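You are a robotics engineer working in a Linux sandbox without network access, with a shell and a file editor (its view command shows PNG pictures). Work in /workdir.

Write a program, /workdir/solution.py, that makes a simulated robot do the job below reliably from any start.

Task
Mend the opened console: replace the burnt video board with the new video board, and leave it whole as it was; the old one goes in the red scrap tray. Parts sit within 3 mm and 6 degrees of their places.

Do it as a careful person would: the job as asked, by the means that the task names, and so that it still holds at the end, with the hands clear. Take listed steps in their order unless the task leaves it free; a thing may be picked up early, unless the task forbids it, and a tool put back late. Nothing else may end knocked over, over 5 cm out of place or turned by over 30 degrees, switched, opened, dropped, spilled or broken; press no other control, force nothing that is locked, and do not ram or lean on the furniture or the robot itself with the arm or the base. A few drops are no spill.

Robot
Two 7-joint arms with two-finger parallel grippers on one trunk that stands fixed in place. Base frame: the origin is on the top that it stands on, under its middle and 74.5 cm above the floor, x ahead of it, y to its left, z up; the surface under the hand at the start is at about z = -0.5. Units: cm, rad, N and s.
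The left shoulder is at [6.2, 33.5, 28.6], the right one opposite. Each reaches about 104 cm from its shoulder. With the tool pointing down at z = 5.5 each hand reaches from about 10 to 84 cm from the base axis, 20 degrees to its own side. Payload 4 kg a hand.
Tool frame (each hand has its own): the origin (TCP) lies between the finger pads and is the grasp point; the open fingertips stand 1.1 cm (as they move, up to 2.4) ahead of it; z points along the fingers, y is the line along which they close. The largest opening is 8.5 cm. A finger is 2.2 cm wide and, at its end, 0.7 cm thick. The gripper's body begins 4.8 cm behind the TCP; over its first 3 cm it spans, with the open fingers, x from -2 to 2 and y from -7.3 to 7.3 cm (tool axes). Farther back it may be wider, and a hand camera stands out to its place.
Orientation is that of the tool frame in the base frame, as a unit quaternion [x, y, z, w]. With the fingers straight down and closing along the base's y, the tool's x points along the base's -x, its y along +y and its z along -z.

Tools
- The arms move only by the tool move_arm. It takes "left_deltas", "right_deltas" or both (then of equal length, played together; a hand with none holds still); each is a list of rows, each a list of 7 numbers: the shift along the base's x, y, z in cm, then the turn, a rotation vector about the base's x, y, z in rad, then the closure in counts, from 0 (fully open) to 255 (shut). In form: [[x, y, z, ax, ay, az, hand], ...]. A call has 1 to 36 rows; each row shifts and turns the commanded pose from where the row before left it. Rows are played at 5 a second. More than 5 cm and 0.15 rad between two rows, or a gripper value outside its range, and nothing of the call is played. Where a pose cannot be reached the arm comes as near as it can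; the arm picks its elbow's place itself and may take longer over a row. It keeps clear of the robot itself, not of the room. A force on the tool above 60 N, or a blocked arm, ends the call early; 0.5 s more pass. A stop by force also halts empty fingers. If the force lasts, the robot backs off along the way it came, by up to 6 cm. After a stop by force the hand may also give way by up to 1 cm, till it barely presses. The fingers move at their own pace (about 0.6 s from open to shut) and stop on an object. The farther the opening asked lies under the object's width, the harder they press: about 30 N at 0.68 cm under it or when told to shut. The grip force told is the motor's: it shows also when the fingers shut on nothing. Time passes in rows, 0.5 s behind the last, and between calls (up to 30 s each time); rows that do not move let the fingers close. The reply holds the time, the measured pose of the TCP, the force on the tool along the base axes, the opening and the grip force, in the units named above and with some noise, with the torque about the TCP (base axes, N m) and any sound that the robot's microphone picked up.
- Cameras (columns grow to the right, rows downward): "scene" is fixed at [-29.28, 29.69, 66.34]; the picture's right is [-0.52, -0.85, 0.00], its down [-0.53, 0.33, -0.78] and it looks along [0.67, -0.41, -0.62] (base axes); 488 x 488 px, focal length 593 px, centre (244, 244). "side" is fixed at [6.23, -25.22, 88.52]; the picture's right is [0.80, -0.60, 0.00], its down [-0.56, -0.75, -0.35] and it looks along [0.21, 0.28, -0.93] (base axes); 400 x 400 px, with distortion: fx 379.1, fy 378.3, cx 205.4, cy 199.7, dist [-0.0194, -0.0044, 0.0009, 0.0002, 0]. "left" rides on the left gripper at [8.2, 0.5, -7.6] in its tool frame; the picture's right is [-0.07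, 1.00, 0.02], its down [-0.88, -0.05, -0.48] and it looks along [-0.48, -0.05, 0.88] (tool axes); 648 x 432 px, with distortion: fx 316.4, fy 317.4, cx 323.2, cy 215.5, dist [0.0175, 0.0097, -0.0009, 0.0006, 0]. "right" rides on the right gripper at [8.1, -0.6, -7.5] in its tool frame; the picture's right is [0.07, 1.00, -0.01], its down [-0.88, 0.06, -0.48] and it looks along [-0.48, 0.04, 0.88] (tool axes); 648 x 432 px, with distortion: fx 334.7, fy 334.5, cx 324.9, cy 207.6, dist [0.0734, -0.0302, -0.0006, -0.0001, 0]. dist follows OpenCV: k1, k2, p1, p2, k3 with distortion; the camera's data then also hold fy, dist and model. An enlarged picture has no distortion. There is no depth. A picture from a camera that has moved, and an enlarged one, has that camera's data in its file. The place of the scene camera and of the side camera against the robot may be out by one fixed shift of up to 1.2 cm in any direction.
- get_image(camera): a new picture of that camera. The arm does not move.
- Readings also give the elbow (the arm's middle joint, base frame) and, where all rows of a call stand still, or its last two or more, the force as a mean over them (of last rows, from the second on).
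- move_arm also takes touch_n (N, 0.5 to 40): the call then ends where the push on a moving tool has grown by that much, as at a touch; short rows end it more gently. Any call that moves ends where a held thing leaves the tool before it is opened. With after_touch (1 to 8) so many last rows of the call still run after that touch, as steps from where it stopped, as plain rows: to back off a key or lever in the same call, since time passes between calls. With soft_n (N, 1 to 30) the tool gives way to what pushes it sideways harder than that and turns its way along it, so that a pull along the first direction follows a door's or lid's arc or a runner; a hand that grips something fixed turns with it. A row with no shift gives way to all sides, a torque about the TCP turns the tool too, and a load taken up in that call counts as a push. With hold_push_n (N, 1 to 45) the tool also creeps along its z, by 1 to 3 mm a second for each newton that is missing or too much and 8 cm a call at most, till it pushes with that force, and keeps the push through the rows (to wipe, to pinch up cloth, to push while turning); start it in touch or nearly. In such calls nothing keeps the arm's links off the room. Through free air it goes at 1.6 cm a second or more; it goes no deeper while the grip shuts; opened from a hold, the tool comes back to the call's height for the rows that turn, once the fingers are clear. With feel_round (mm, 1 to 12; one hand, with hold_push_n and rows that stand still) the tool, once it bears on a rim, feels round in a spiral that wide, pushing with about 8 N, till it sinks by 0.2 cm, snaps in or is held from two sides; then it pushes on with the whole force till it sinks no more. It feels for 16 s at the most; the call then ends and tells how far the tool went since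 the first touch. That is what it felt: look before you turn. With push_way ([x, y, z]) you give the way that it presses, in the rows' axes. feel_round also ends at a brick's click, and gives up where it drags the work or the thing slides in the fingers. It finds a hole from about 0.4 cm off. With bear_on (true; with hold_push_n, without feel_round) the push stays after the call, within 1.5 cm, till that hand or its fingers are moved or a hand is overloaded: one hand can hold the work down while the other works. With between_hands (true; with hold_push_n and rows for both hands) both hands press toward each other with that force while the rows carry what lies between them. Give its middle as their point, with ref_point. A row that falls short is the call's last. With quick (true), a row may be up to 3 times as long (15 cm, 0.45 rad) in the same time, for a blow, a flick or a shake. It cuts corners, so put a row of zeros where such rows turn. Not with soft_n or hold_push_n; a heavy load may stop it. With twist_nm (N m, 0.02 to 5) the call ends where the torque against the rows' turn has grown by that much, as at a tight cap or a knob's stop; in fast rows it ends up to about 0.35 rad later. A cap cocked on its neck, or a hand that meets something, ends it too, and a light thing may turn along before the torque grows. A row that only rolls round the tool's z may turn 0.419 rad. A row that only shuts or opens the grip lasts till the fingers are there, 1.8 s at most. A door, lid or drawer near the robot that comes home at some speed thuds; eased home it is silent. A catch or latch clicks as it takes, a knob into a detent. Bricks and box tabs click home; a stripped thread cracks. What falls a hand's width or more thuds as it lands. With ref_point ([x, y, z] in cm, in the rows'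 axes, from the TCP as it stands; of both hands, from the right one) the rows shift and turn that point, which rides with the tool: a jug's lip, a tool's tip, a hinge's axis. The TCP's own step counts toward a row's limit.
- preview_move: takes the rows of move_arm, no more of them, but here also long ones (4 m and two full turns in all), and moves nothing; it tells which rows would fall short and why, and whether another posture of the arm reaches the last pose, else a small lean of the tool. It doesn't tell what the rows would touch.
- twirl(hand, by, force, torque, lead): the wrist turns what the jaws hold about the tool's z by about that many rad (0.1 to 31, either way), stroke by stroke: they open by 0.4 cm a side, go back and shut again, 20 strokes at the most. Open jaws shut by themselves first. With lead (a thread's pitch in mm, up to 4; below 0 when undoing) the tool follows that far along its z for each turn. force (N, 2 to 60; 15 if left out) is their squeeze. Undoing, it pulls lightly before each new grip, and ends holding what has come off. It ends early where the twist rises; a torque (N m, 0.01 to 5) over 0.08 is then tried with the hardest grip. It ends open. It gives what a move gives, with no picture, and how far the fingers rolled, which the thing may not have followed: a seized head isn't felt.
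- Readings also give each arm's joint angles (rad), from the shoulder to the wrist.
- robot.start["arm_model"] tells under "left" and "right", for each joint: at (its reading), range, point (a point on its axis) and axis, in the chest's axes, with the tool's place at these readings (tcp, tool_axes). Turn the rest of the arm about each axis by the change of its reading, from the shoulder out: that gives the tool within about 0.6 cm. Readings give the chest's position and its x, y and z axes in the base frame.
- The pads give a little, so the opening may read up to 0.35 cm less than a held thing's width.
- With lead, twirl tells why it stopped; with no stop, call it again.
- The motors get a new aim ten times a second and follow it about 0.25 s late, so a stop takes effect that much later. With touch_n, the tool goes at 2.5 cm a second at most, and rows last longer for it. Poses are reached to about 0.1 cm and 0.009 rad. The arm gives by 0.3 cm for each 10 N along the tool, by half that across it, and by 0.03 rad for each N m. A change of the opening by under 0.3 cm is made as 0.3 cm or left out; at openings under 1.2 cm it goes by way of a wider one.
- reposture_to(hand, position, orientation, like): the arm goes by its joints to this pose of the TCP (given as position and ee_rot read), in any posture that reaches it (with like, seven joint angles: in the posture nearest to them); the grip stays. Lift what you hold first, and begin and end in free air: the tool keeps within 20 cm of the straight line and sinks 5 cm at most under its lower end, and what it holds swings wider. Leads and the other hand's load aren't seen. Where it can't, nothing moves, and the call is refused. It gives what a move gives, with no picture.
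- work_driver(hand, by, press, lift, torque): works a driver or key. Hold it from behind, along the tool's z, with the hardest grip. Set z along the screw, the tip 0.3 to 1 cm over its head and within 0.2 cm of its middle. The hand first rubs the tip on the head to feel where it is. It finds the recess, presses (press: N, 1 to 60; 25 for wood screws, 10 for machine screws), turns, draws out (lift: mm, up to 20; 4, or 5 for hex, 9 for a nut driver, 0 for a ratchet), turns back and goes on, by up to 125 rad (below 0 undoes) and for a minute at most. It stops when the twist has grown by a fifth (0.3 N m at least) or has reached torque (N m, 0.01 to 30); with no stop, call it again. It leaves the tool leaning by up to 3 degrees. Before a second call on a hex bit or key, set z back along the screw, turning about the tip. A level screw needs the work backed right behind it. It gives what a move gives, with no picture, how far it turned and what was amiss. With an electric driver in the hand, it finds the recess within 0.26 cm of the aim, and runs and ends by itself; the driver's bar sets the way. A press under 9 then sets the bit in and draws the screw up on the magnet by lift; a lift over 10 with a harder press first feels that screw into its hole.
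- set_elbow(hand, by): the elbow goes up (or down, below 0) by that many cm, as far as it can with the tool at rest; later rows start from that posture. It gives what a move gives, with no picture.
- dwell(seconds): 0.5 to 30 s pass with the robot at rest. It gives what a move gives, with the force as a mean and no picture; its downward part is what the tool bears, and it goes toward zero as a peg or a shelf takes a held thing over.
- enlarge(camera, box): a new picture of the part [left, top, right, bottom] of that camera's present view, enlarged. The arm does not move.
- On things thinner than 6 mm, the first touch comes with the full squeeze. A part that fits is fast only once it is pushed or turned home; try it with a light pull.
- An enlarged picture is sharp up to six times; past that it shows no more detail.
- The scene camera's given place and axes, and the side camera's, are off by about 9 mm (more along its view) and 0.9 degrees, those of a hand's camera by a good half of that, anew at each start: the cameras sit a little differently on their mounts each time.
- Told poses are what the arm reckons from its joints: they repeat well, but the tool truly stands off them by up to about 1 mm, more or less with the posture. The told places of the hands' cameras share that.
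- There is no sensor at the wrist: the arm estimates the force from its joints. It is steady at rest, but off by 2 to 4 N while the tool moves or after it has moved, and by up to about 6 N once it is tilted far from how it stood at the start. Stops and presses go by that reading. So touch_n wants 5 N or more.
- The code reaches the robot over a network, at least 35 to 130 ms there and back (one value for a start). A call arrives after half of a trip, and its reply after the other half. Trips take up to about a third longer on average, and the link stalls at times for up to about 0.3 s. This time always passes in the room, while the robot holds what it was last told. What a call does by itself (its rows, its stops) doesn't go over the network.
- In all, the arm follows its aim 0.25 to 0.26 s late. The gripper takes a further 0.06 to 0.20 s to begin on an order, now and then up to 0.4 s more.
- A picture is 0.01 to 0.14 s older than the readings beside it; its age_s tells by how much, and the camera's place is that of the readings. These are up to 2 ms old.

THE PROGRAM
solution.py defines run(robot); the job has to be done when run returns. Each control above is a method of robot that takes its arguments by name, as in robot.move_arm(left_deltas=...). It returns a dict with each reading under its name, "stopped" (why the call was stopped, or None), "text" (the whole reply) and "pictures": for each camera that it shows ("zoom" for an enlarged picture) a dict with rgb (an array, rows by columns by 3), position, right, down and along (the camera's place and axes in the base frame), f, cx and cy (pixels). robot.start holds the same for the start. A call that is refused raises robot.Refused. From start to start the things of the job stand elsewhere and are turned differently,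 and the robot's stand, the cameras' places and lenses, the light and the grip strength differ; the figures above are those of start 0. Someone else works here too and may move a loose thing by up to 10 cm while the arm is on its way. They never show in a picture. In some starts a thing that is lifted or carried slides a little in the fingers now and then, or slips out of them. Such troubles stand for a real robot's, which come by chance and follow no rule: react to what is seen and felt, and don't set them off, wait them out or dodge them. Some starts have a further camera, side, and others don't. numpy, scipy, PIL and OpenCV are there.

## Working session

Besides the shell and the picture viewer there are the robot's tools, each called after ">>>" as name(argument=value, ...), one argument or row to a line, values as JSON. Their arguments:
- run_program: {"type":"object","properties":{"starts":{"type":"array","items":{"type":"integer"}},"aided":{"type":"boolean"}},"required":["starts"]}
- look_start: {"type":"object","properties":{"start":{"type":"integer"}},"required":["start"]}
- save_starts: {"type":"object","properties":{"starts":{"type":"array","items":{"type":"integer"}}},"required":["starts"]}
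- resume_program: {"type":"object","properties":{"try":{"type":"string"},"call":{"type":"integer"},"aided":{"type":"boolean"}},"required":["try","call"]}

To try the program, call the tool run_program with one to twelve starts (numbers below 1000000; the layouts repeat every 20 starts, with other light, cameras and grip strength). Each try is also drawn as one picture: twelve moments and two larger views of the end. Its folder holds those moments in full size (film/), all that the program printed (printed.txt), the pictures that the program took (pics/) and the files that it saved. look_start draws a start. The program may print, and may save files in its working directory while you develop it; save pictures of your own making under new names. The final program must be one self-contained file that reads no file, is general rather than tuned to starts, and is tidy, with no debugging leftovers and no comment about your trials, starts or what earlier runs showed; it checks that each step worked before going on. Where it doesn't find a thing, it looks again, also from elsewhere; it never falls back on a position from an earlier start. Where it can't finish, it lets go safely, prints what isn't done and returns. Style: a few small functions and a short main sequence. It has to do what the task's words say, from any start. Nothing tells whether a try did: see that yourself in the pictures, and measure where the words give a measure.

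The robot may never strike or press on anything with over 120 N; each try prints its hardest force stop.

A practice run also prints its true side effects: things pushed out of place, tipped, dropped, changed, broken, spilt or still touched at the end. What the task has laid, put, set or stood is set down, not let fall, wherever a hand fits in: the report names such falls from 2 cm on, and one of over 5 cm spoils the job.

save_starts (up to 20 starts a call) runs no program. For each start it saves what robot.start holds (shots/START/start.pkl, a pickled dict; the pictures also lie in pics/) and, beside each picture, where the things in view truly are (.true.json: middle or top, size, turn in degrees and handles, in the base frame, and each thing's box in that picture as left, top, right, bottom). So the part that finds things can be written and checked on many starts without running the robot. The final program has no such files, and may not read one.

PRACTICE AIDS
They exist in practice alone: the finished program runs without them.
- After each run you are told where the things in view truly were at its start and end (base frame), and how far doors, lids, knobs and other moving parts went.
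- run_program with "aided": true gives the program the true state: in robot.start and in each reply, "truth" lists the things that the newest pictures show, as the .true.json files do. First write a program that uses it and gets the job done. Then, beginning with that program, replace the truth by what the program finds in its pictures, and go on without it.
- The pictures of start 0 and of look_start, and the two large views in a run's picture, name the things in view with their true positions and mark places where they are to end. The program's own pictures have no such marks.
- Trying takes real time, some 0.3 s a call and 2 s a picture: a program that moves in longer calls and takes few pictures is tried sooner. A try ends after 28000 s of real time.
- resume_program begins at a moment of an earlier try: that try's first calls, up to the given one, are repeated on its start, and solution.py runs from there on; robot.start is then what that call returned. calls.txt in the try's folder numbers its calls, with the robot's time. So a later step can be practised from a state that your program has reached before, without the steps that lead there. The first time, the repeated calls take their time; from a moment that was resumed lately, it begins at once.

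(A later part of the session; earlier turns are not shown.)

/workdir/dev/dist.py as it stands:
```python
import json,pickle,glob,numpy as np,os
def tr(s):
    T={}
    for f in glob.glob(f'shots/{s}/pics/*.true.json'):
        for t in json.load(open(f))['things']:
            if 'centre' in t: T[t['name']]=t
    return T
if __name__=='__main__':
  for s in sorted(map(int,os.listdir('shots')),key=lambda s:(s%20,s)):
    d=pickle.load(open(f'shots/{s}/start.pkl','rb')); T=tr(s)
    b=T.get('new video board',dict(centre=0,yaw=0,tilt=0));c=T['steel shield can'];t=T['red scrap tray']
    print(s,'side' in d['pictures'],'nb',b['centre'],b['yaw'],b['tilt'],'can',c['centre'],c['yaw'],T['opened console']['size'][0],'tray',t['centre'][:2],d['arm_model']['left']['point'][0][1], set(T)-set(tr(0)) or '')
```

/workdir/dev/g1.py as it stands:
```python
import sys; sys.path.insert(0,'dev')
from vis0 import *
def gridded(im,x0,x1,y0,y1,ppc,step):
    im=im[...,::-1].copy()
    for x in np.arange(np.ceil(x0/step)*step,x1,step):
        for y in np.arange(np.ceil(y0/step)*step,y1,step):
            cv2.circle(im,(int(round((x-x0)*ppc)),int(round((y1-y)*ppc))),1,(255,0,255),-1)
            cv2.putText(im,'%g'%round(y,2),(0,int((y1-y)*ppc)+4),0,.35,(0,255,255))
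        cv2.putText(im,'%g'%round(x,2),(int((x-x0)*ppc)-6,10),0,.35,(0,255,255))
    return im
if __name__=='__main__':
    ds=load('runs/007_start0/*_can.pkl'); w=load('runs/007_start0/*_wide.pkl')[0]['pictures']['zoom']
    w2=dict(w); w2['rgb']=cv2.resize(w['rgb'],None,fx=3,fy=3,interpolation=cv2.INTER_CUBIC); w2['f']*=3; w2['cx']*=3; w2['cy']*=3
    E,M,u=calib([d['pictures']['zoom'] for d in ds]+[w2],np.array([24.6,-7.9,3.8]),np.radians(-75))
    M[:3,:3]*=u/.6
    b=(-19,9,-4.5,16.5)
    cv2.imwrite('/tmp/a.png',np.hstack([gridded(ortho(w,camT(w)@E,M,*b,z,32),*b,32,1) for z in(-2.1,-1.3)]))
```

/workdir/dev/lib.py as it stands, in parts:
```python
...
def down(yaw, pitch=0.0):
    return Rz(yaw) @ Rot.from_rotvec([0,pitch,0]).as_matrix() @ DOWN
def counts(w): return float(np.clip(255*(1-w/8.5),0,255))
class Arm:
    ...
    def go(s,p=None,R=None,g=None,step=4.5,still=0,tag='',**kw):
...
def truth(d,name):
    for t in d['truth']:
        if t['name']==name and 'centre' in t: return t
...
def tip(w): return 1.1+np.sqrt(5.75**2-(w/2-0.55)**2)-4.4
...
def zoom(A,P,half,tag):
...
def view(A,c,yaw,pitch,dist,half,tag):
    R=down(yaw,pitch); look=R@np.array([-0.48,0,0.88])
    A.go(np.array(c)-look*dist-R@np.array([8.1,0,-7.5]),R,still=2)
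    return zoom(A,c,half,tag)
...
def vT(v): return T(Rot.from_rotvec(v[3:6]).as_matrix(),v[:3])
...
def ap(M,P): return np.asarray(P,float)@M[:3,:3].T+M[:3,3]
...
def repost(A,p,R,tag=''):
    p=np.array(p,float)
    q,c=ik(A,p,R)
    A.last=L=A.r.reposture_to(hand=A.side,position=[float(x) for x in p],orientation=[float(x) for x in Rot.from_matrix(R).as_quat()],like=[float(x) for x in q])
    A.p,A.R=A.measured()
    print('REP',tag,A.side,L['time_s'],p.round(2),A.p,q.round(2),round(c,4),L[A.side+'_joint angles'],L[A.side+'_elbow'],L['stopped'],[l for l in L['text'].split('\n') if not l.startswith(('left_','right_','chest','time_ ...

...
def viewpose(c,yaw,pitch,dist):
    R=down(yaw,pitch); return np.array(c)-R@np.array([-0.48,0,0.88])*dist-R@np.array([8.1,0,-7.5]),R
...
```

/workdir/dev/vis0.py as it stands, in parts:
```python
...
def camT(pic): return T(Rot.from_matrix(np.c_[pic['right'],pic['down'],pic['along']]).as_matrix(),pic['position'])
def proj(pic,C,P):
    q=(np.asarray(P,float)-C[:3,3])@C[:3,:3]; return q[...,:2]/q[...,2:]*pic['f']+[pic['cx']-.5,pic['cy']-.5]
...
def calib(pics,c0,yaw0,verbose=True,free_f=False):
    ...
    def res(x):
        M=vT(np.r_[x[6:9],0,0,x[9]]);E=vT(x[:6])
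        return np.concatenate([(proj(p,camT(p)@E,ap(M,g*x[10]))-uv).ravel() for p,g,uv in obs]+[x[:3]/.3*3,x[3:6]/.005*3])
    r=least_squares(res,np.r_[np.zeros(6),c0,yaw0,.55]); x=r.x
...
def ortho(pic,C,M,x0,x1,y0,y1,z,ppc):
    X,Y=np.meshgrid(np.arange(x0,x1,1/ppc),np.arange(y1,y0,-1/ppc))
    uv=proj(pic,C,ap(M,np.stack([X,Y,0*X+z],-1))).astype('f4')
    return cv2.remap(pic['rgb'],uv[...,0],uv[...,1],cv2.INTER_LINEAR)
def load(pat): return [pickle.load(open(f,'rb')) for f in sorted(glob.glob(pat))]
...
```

View /tmp/a.png

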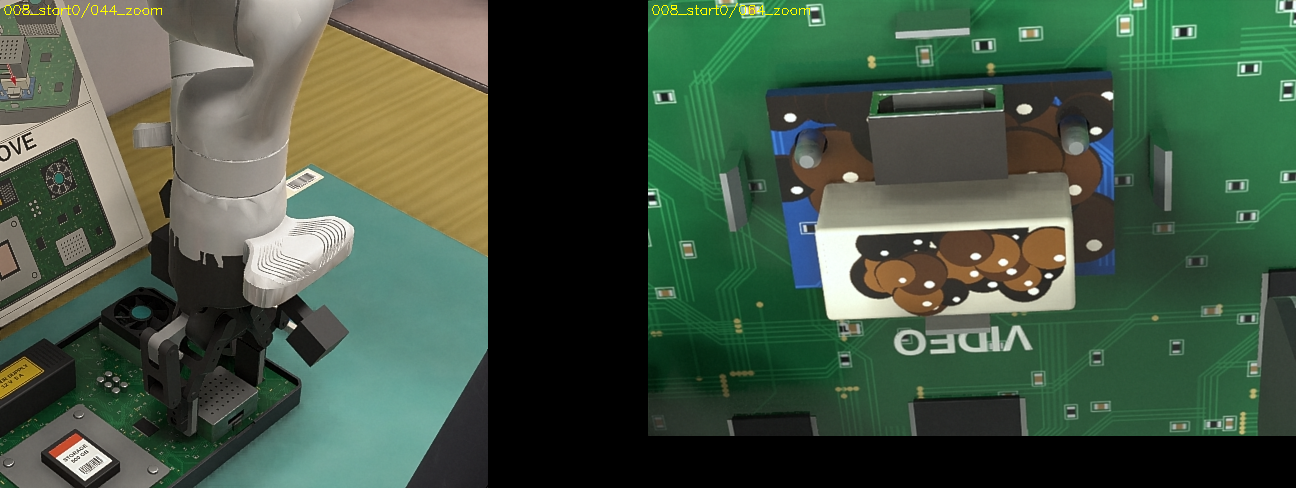

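```bash
cd /workdir && sed 's/rerr [^]]*]//; s/T \[[^]]*]//' runs/008_start0/printed.txt | cut -c1-200 | grep ^pull; cat > dev/e5.py <<'E'
def run(robot):
    A=Arm(robot,'left');B=Arm(robot,'right')
    s=.937; ct=np.array([24.61,-7.86,3.81]); yaw=np.radians(14.8); M=vT(np.r_[ct,0,0,yaw-np.pi/2]); R0=down(yaw); mat=.22
    g=ap(M,[0,.45*s,0]); g[2]=3.42+tip(3)-.8
    A.go(g+[0,0,2],R0,counts(4.0),still=3)
    A.go(g,R0,step=.5,still=2)
    zoom(A,g-[0,0,2.4],2.5,'oldpre')
    A.go(g=255,still=4,tag='grip')
    zoom(A,g-[0,0,2.4],2.5,'oldgrip')
    for i in range(8): A.go(A.p+[0,0,0.1],step=0.1,still=2,tag='pull')
    A.go(g+[0,0,3],R0,step=.3)
    d=zoom(A,A.p-[0,0,2.4],2.5,'oldheld'); print(truth(d,'burnt video board'))
    B.go(B.p-B.R[:,2]*8)
    A.go([24,15,A.p[2]+1],R0,step=3)
    A.go([24,15,4.5],R0,step=3)
    A.go(A.p-[0,0,2],step=.15,touch_n=6,tag='set')
    A.go(g=counts(4),still=3)
    A.go(A.p+[0,0,10]); zoom(A,[24,15,1],8,'tray')
    A.go([32,22,16],R0)
    B.go(g=0,still=3)
    pk=np.array([17.4,-9.8,2.2])
    repost(B,*viewpose(pk,0,0.2,28)); zoom(B,pk,3,'can')
    for dy,pitch,dist in ((-0.3,0.45,16),(-1.5,0,15),(0,0,12.5)): view(B,pk,yaw+dy,pitch,dist,3,'can')
    sk=ct-[0,0,1.7]
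    for dy,pitch,dist in ((0,0,14),(0,0.5,15),(-1.5,-0.4,15),(0,-0.2,15)): view(B,sk,yaw+dy,pitch,dist,2.6,'socket')
    nb=np.array([34.1,-19.4,.8]); y0=np.radians(41+90-360)
    for dy,pitch,dist in ((3.3,0,14),(3.3,0.5,14),(2.3,0,14),(1.57,-0.4,14),(0.7,-0.3,14),(0,-0.4,14)):
        repost(B,*viewpose(nb,y0+dy,pitch,dist)); B.go(still=2); zoom(B,nb,2,'new')
E
cat dev/lib.py dev/e5.py > solution.py
```

```text
pull left t 39.0 aim [24.59 -7.85  4.85] at [24.59 -7.85  4.65]  F [0.4, -1.1, -7.4]  w 5.05 gf 29.5 j7 1.857 el [16.  8. 61.] stop  []
pull left t 40.5 aim [24.59 -7.85  4.85] at [24.59 -7.85  4.65]  F [0.6, -1.9, -13.8]  w 5.05 gf 29.9 j7 1.857 el [16.  8. 61.] stop  []
pull left t 42.1 aim [24.59 -7.85  4.85] at [24.59 -7.85  4.66]  F [1.0, -2.7, -18.8]  w 5.05 gf 29.7 j7 1.857 el [16.  8. 61.] stop  []
pull left t 43.6 aim [24.59 -7.85  4.86] at [24.56 -7.87  5.46]  F [1.4, -0.3, -2.2]  w 5.05 gf 29.4 j7 1.854 el [15.  9. 62.] stop  ['heard: pop']
pull left t 45.2 aim [24.56 -7.87  5.66] at [24.57 -7.86  5.63]  F [1.2, 0.8, -2.7]  w 5.05 gf 29.7 j7 1.852 el [15.  9. 62.] stop  []
pull left t 46.7 aim [24.57 -7.86  5.83] at [24.59 -7.86  5.87]  F [1.4, 2.6, -3.5]  w 5.05 gf 30.0 j7 1.852 el [15.  9. 62.] stop  []
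```

>>> resume_program(
  try="008_start0",
  call=56,
  aided=true,
)

```text
start 0: the program ran to its end; ended at 139 s after 60 calls; force stops 0; side effects: none; picture: runs/009_start0/film.png
truly, at the start (base frame, cm): new video board middle [34.1, -19.4, 0.9], turned 41.0 degrees; steel shield can middle [24.6, -7.9, 2.8], turned -75.0 degrees; red scrap tray top [23.5, 19.2, 0.7], turned -81.0 degrees; video board leaflet middle [52.1, 6.6, 12.7], turned -77.0 degrees; opened console middle [28.7, -1.9, 2.5], turned -75.0 degrees; teal job board middle [26.6, -5.2, 0.2], turned -77.0 degrees; red scrap tray middle [23.5, 19.2, 1.5], turned 99.0 degrees
truly, at the end (base frame, cm): new video board middle [34.1, -19.4, 0.9], turned 41.0 degrees; steel shield can middle [17.4, -9.8, 1.2], turned -75.0 degrees; burnt video board middle [23.1, 16.2, 1.3], turned -79.0 degrees; red scrap tray top [23.5, 19.2, 0.7], turned -81.0 degrees; red scrap tray middle [23.5, 19.2, 1.5], turned 99.0 degrees; teal job board middle [26.6, -5.2, 0.2], turned -77.0 degrees; opened console middle [28.7, -1.9, 2.5], turned -75.0 degrees; video board leaflet middle [52.1, 6.6, 12.7], turned -77.0 degrees
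.25, -0.09] w 8.51 gf 0.1 j7 0.915 el [ 5. -6. 61.] stop  []
 right t 113.6 aim [24.37 -7.92  7.88] at [24.41 -7.99  7.9 ] rerr [ 0.002  0.004 -0.006] F [1.6, 0.7, 1.8] T [-0.11, 0.41, -0.06] w 8.51 gf 0.0 j7 1.976 el [ 12. -19.  68.] stop  []
REP  right 116.6 [ 35.16 -20.29   5.62] [ 35.16 -20.31   5.61] [ 0.41  0.49 -0.    2.26 -0.    0.39  2.03] 0 [0.382, 0.492, -0.033, 2.262, 0.047, 0.386, 1.988] [24.7, -26.1, 65.69] None []
 right t 117.7 aim [ 35.16 -20.31   5.61] at [ 35.14 -20.31   5.61] rerr [0.001 0.002 0.   ] F [1.4, 1.0, 0.2] T [-0.19, 0.29, 0.02] w 8.51 gf 0.1 j7 1.988 el [ 25. -26.  66.] stop  []
REP  right 120.7 [ 36.8  -21.66   4.37] [ 36.74 -21.64   4.44] [ 0.04  0.74 -0.    1.95 -0.43  0.89  2.75] 0 [0.038, 0.735, -0.007, 1.948, -0.422, 0.887, 2.744] [34.2, -32.51, 59.79] None []
 right t 121.8 aim [ 36.74 -21.64   4.44] at [ 36.75 -21.67   4.39] rerr [-0.001 -0.004 -0.   ] F [1.8, -0.2, -0.4] T [-0.12, 0.45, 0.09] w 8.51 gf 0.1 j7 2.745 el [ 34. -33.  60.] stop  []
REP  right 127.5 [ 33.93 -20.77   5.62] [ 33.88 -20.76   5.61] [ 0.41  0.48 -0.    2.3  -0.    0.36  1.03] 0 [0.433, 0.476, 0.028, 2.306, -0.033, 0.36, 1.07] [23.71, -25.4, 66.0] None []
 right t 128.7 aim [ 33.88 -20.76   5.61] at [ 33.9  -20.76   5.6 ] rerr [0. 0. 0.] F [0.9, 0.1, -0.6] T [0.07, 0.22, -0.09] w 8.51 gf 0.1 j7 1.07 el [ 24. -25.  66.] stop  []
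REP  right 132.1 [ 34.56 -19.     5.78] [ 34.52 -18.97   5.81] [ 0.53  0.69 -0.    1.89  0.09  0.95  0.12] 0 [0.534, 0.691, 0.012, 1.89, 0.082, 0.955, 0.131] [29.4, -19.81, 60.99] None []
 right t 133.2 aim [ 34.52 -18.97   5.81] at [ 34.52 -18.97   5.8 ] rerr [-0.002 -0.001  0.   ] F [1.3, -1.9, -1.1] T [0.05, 0.31, -0.15] w 8.51 gf 0.1 j7 0.131 el [ 29. -20.  61.] stop  []
REP  right 135.3 [ 34.2  -19.42   5.81] [ 34.17 -19.41   5.82] [ 0.32  0.61 -0.    2.03 -0.19  0.77 -0.31] 0 [0.311, 0.611, 0.002, 2.037, -0.197, 0.771, -0.305] [29.1, -26.09, 63.1] None []
 right t 136.4 aim [ 34.17 -19.41   5.82] at [ 34.17 -19.4    5.81] rerr [-0.     0.    -0.002] F [-0.4, -0.9, 0.4] T [0.09, 0.06, 0.0] w 8.51 gf 0.0 j7 -0.305 el [ 29. -26.  63.] stop  []
REP  right 138.1 [ 34.5  -19.86   5.78] [ 34.47 -19.85   5.77] [ 0.11  0.61 -0.    2.12 -0.51  0.71 -0.53] 0 [0.113, 0.607, 0.007, 2.124, -0.517, 0.712, -0.52] [29.89, -30.78, 63.09] None []
 right t 139.3 aim [ 34.47 -19.85   5.77] at [ 34.48 -19.82   5.77] rerr [-0.002  0.001  0.   ] F [0.5, -1.0, 0.4] T [0.01, 0.25, -0.04] w 8.51 gf 0.1 j7 -0.518 el [ 30. -31.  63.] stop  []
```

```bash
cd /workdir && sed 's/rerr [^]]*]//; s/T \[[^]]*]//; s/j7.*stop //;s/aim [^]]*]//' runs/009_start0/printed.txt | cut -c1-200 | head -16; python3 - <<'E'
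import sys; sys.path.insert(0,'dev')
from vis0 import *
ds=load('runs/009_start0/*_oldgrip.pkl')+load('runs/009_start0/*_oldheld.pkl')+load('runs/009_start0/*_socket.pkl')
ims=[cv2.resize(d['pictures']['zoom']['rgb'],(648,432))[::-1,::-1,::-1] for d in ds]
cv2.imwrite('/tmp/a.png',np.vstack([np.hstack(ims[i:i+2]) for i in (0,2,4)]))
E
```

```text
 left t 59.4  at [24.98 -7.81  7.02]  F [-0.8, 0.9, 0.6]  w 4.03 gf 0.0  []
 left t 61.3  at [25.1  -7.74  4.97]  F [0.3, -0.4, -0.5]  w 4.03 gf 0.1  []
grip left t 63.4  at [25.1  -7.73  4.99]  F [0.6, 0.3, -0.4]  w 3.0 gf 29.7  []
pull left t 65.3  at [25.1  -7.73  4.99]  F [0.8, -1.3, -3.6]  w 3.0 gf 29.7  []
pull left t 66.5  at [25.1  -7.73  4.99]  F [1.0, -1.5, -7.1]  w 3.0 gf 29.4  []
pull left t 67.6  at [25.1  -7.73  5.  ]  F [0.9, -1.7, -10.2]  w 3.0 gf 29.7  []
pull left t 68.8  at [25.1  -7.72  5.  ]  F [1.1, -1.9, -13.3]  w 3.0 gf 29.5  []
pull left t 69.9  at [25.1  -7.72  5.  ]  F [1.3, -2.6, -15.4]  w 3.0 gf 29.5  []
pull left t 71.8  at [25.04 -7.66  5.46]  F [1.1, 0.0, -0.9]  w 3.0 gf 29.9  ['heard: pop']
pull left t 73.7  at [25.03 -7.68  5.69]  F [-0.1, -1.0, -0.8]  w 3.0 gf 30.0  []
pull left t 74.9  at [25.06 -7.68  5.77]  F [0.1, -1.2, -1.3]  w 3.0 gf 30.0  []
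 left t 77.0  at [24.99 -7.85  8.09]  F [1.1, 0.5, -1.8]  w 3.0 gf 29.4  []
{'name': 'burnt video board', 'centre': [24.5, -8.0, 5.9], 'size': [4.1, 2.8, 1.3], 'yaw': -75.0, 'tilt': 0, 'foot_top_z': [5.2, 6.5]}
 right t 78.0  at [ 34.24 -14.6    9.85]  F [0.0, -1.4, -0.4]  w 0.0 gf 24.0  []
 left t 80.2  at [24.03 15.1   8.96]  F [2.0, -1.1, -1.6]  w 3.0 gf 29.5  []
 left t 81.1  at [24.01 15.04  5.2 ]  F [0.3, 4.5, 22.3]  w 3.04 gf 29.6  []
```

View /tmp/a.png

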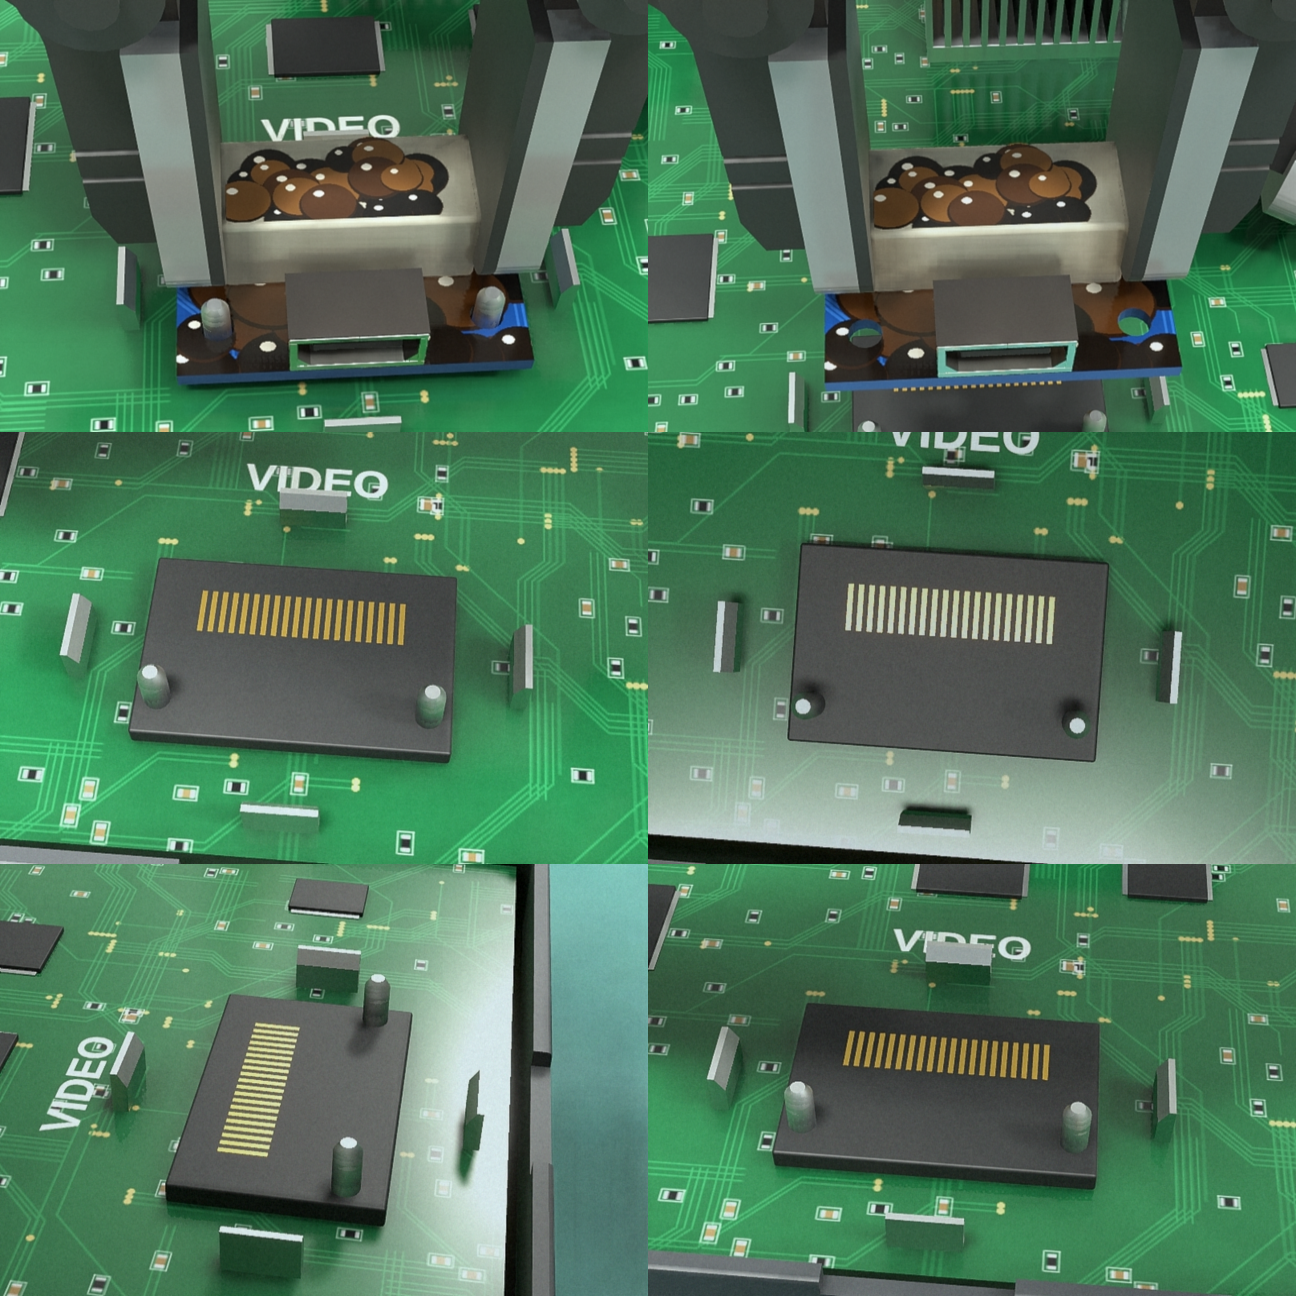

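```bash
cd /workdir && python3 - <<'E'
s=open('dev/vis0.py').read()
s=s.replace("return np.concatenate([(proj(p,camT(p)@E,ap(M,g*x[10]))-uv).ravel() for p,g,uv in obs]+[x[:3]/.3*3,x[3:6]/.005*3])",
"es=[(proj(p,camT(p)@E,ap(M,g*x[10]))-uv) for p,g,uv in obs]\n        return np.concatenate([(e-.97*e.mean(0)).ravel() for e in es]+[x[:3]/.3*.1,x[3:6]/.005*.1])")
open('dev/vis0.py','w').write(s)
E
cat > dev/g2.py <<'E'
import sys; sys.path.insert(0,'dev')
from g1 import *
np.set_printoptions(suppress=True,linewidth=150)
Z=lambda p:[d['pictures']['zoom'] for d in load(p)]
calib(Z('runs/008_start0/*_can.pkl'),np.array([24.6,-7.9,3.8]),np.radians(-75))
calib(Z('runs/007_start0/*_can.pkl'),np.array([24.6,-7.9,3.8]),np.radians(-75))
E0,M,u=calib(Z('runs/006_start0/*_can.pkl')+Z('runs/006_start0/*_canpre.pkl'),np.array([24.6,-7.9,3.8]),np.radians(-75))
E,_,u=calib(Z('runs/009_start0/*_can.pkl'),np.array([17.4,-9.8,2.2]),np.radians(-75))
M[:3,:3]*=.937
b=(-3.3,3.3,-2.6,2.6);S=Z('runs/009_start0/*_socket.pkl')
r1=np.hstack([gridded(ortho(w,camT(w)@E0,M,*b,z,90),*b,90,.5) for w,z in((S[1],-1.8),(S[0],-1.8),(S[0],-1.15))])
N=Z('runs/009_start0/*_new.pkl'); B=vT([34.08,-19.37,.22,0,0,np.radians(41)]);B[:3,:3]*=.937
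r2=np.hstack([gridded(ortho(w,camT(w)@E0,B,*b,z,90),*b,90,.5) for w,z in((N[1],.16),(N[5],.16),(N[5],1.4))])
cv2.imwrite('/tmp/a.png',np.vstack([r1,r2]))
E
python3 dev/g2.py
```

```text
[ 0.3963 -0.0405 -0.4244 -0.0072 -0.0055 -0.0049 24.6125 -7.8376  3.7344 -1.3088  0.5602]
35 [ 0.01 -0.  ] [0.06 0.07] free [ 0.002 -0.004  0.01  -0.001  0.003  0.   ] 0.06
35 [-0.    0.02] [0.06 0.04] free [-0.006 -0.009 -0.003 -0.004  0.001  0.   ] 0.05
35 [ 0.03 -0.  ] [0.09 0.07] free [ 0.01  -0.017  0.013 -0.001 -0.001 -0.   ] 0.07
35 [-0.02  0.  ] [0.09 0.07] free [-0.004 -0.016  0.011 -0.001 -0.     0.   ] 0.07
35 [-0.02 -0.01] [0.08 0.09] free [-0.011  0.01  -0.01  -0.001  0.    -0.   ] 0.07
[ 0.3887 -0.0166 -0.0944 -0.0079 -0.006  -0.0049 24.6077 -7.8636  3.8384 -1.309   0.5459]
35 [-0.03  0.  ] [0.08 0.07] free [-0.017 -0.001  0.002 -0.001 -0.001 -0.   ] 0.07
35 [ 0.03 -0.02] [0.07 0.06] free [ 0.021  0.003  0.01  -0.005  0.001 -0.   ] 0.06
35 [-0.02  0.  ] [0.09 0.06] free [-0.001  0.014 -0.01   0.002 -0.001  0.001] 0.07
35 [0.01 0.03] [0.07 0.09] free [ 0.013 -0.003 -0.014 -0.002  0.    -0.   ] 0.07
[-0.1897  0.0946  0.0024  0.0005 -0.0032 -0.0078 24.6087 -7.7979  3.778  -1.3116  0.5604]
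35 [0.02 0.01] [0.08 0.06] free [ 0.009 -0.005  0.005 -0.001  0.001  0.   ] 0.06
35 [0.01 0.01] [0.06 0.07] free [ 0.004 -0.006  0.001 -0.003 -0.002 -0.   ] 0.06
35 [-0.04 -0.02] [0.07 0.06] free [-0.002  0.021  0.004  0.001 -0.     0.   ] 0.06
35 [-0.    0.01] [0.07 0.08] free [-0.001  0.    -0.007 -0.001  0.    -0.   ] 0.07
35 [-0.    0.02] [0.07 0.07] free [ 0.    -0.008 -0.004  0.     0.     0.   ] 0.07
[-0.1768  0.1157 -0.0376  0.0013 -0.0034 -0.0052 17.3713 -9.7181  2.22   -1.3144  0.5612]
35 [ 0.   -0.03] [0.08 0.09] free [ 0.003  0.011  0.016 -0.005  0.001 -0.   ] 0.07
35 [0.04 0.01] [0.06 0.05] free [ 0.016 -0.009  0.004 -0.003  0.001  0.   ] 0.05
35 [-0.02  0.01] [0.07 0.06] free [-0.008  0.006  0.006  0.001  0.002  0.001] 0.05
35 [-0.04  0.05] [0.07 0.06] free [-0.016 -0.019 -0.015 -0.001  0.001  0.   ] 0.06
```

View /tmp/a.png

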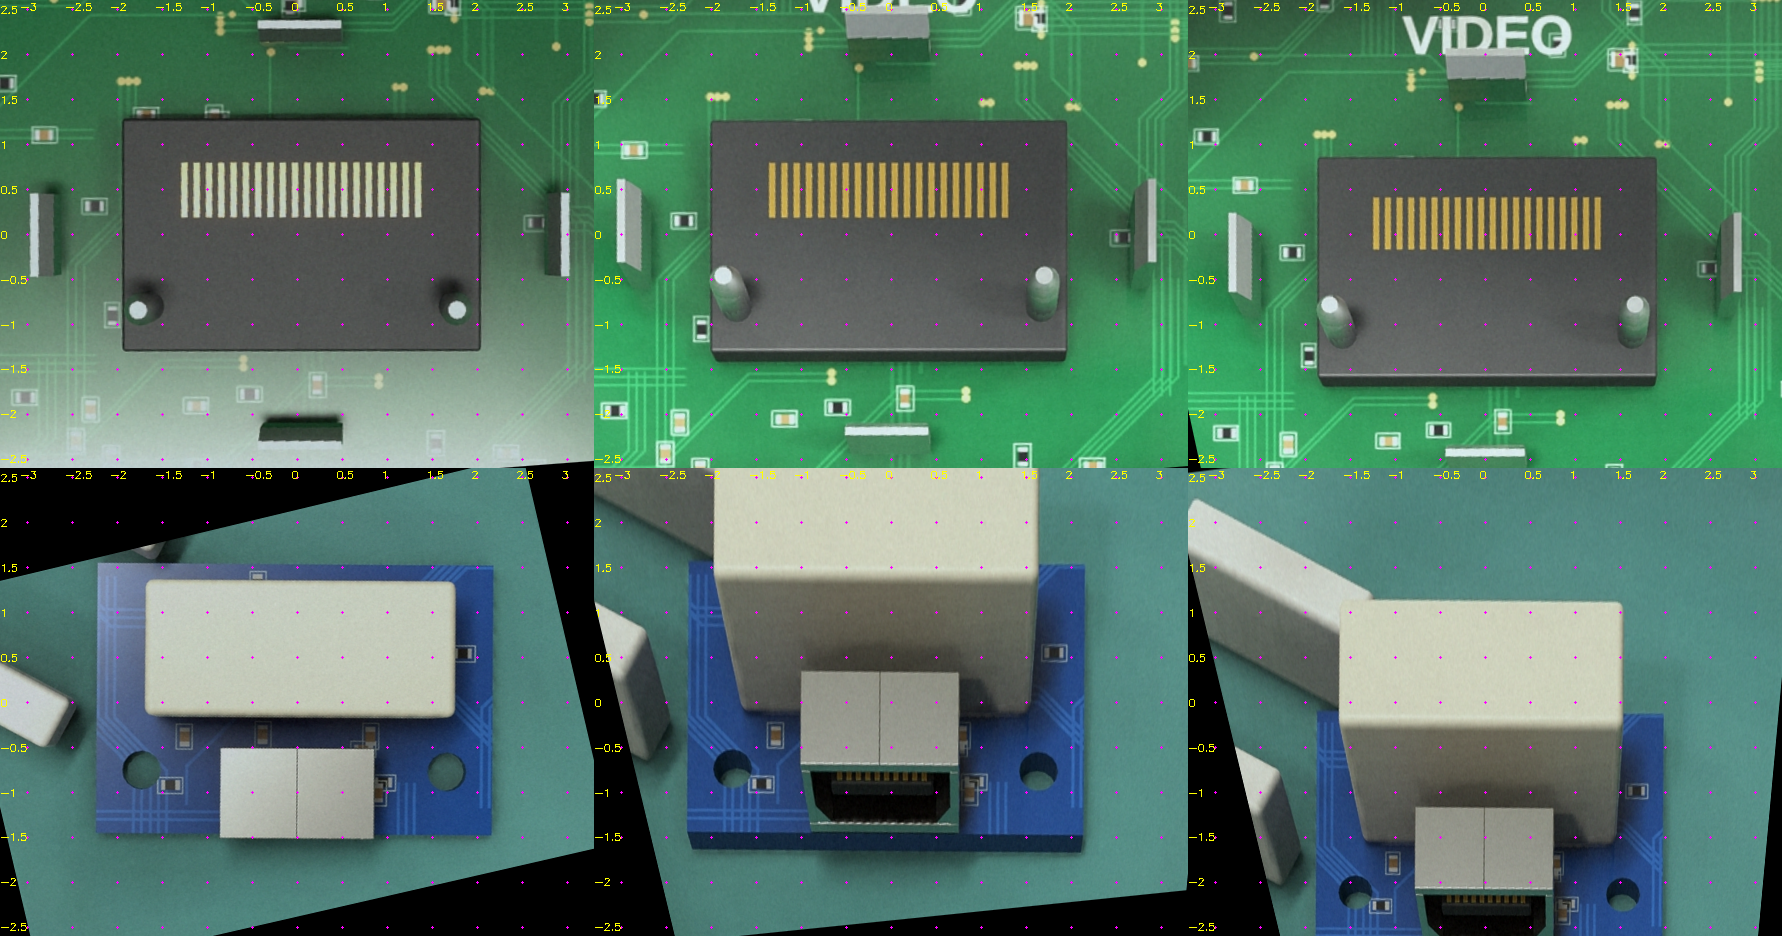

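```bash
cd /workdir && cat > dev/col.py <<'E'
import sys; sys.path.insert(0,'dev')
import numpy as np,cv2,pickle
from dist import tr
from top import proj
np.set_printoptions(suppress=True,linewidth=170,precision=2)
def TT(s):
    T=tr(s%20); T.update(tr(s)); return T
def pts(t,box,z,sc=1):
    a=np.radians(t['yaw']);X,Y=np.meshgrid(np.linspace(box[0],box[1],7),np.linspace(box[2],box[3],7));X=X.ravel()*sc;Y=Y.ravel()*sc
    return np.c_[t['centre'][0]+np.cos(a)*X-np.sin(a)*Y,t['centre'][1]+np.sin(a)*X+np.cos(a)*Y,0*X+z]
if __name__=='__main__':
  S={}
  for s in range(60):
    d=pickle.load(open(f'shots/{s}/start.pkl','rb'));T=TT(s); c=T['steel shield can']; z=T['opened console']['foot_top_z'][0]; sc=T['opened console']['size'][0]/25
    R=dict(mat=pts(T['teal job board'],(24,30,-12,0),z),mat2=pts(T['teal job board'],(-25,-10,-14,-11),z),mat3=pts(T['teal job board'],(26,32,2,9),z),pcb=pts(c,(-5.5,5,3,6.5),z+1.7,sc),tray=pts(T['red scrap tray'],(-3,3,-2,2),z+1),table=pts(T['teal job board'],(-20,20,-24,-20),z-.7),table2=pts(T['teal job board'],(25,35,20,28),z-.7))
    for cam,p in d['pictures'].items():
        for k,P in R.items():
            u,v=proj(p,P); h,w=p['rgb'].shape[:2]
            if u.min()<0 or v.min()<0 or u.max()>w-1 or v.max()>h-1: continue
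            col=np.median(p['rgb'][v.astype(int),u.astype(int)],0); hsv=cv2.cvtColor((col[None,None]/255).astype('f4'),cv2.COLOR_RGB2HSV)[0,0]
            if k[:3] in('mat','pcb') and not(col[1]>1.25*col[0]): continue
            if k=='tray' and hsv[1]<.4: continue
            L=np.log(col+8); S.setdefault(k,[]).append(np.r_[hsv,L[1]-L[0],L[2]-L[1]])
  for k,v in S.items():
    v=np.array(v); v[:,0]=(v[:,0]+60)%360-60; print(k,len(v)); print(np.percentile(v,[0,3,50,97,100],axis=0).T)
  print(sum('side' in pickle.load(open(f'shots/{s}/start.pkl','rb'))['pictures'] for s in range(60)))
E
python3 dev/col.py
```

```text
mat 77
[[143.08 156.69 172.34 189.78 192.92]
 [  0.23   0.26   0.35   0.44   0.46]
 [  0.37   0.4    0.53   0.75   0.78]
 [  0.25   0.28   0.41   0.52   0.58]
 [ -0.18  -0.13  -0.04   0.07   0.09]]
mat2 127
[[150.   156.63 172.94 191.22 196.84]
 [  0.23   0.26   0.36   0.43   0.47]
 [  0.39   0.41   0.55   0.74   0.78]
 [  0.25   0.28   0.4    0.51   0.58]
 [ -0.16  -0.14  -0.04   0.07   0.11]]
mat3 117
[[142.35 157.5  174.64 191.91 199.29]
 [  0.24   0.28   0.37   0.44   0.46]
 [  0.4    0.41   0.52   0.71   0.75]
 [  0.26   0.3    0.41   0.52   0.56]
 [ -0.18  -0.14  -0.03   0.08   0.12]]
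pcb 182
[[114.   120.44 138.38 150.   154.88]
 [  0.24   0.32   0.56   0.67   0.72]
 [  0.25   0.27   0.37   0.53   0.61]
 [  0.26   0.35   0.71   0.95   1.07]
 [ -0.67  -0.61  -0.41  -0.24  -0.17]]
tray 159
[[-5.38 -4.32  3.21 11.61 15.29]
 [ 0.43  0.54  0.7   0.81  0.84]
 [ 0.21  0.41  0.61  0.87  1.  ]
 [-1.33 -1.2  -0.98 -0.63 -0.36]
 [-0.48 -0.38 -0.1   0.13  0.18]]
table2 121
[[  0.    21.21  36.77  57.93 162.86]
 [  0.03   0.23   0.4    0.55   0.61]
 [  0.26   0.37   0.53   0.75   0.82]
 [ -0.34  -0.3   -0.15  -0.01   0.03]
 [ -0.68  -0.61  -0.31  -0.1    0.  ]]
table 83
[[-26.67  14.62  36.43  54.79 245.45]
 [  0.05   0.14   0.33   0.46   0.5 ]
 [  0.4    0.52   0.67   0.96   1.  ]
 [ -0.3   -0.27  -0.13  -0.02  -0.  ]
 [ -0.5   -0.46  -0.24  -0.05   0.05]]
60
```

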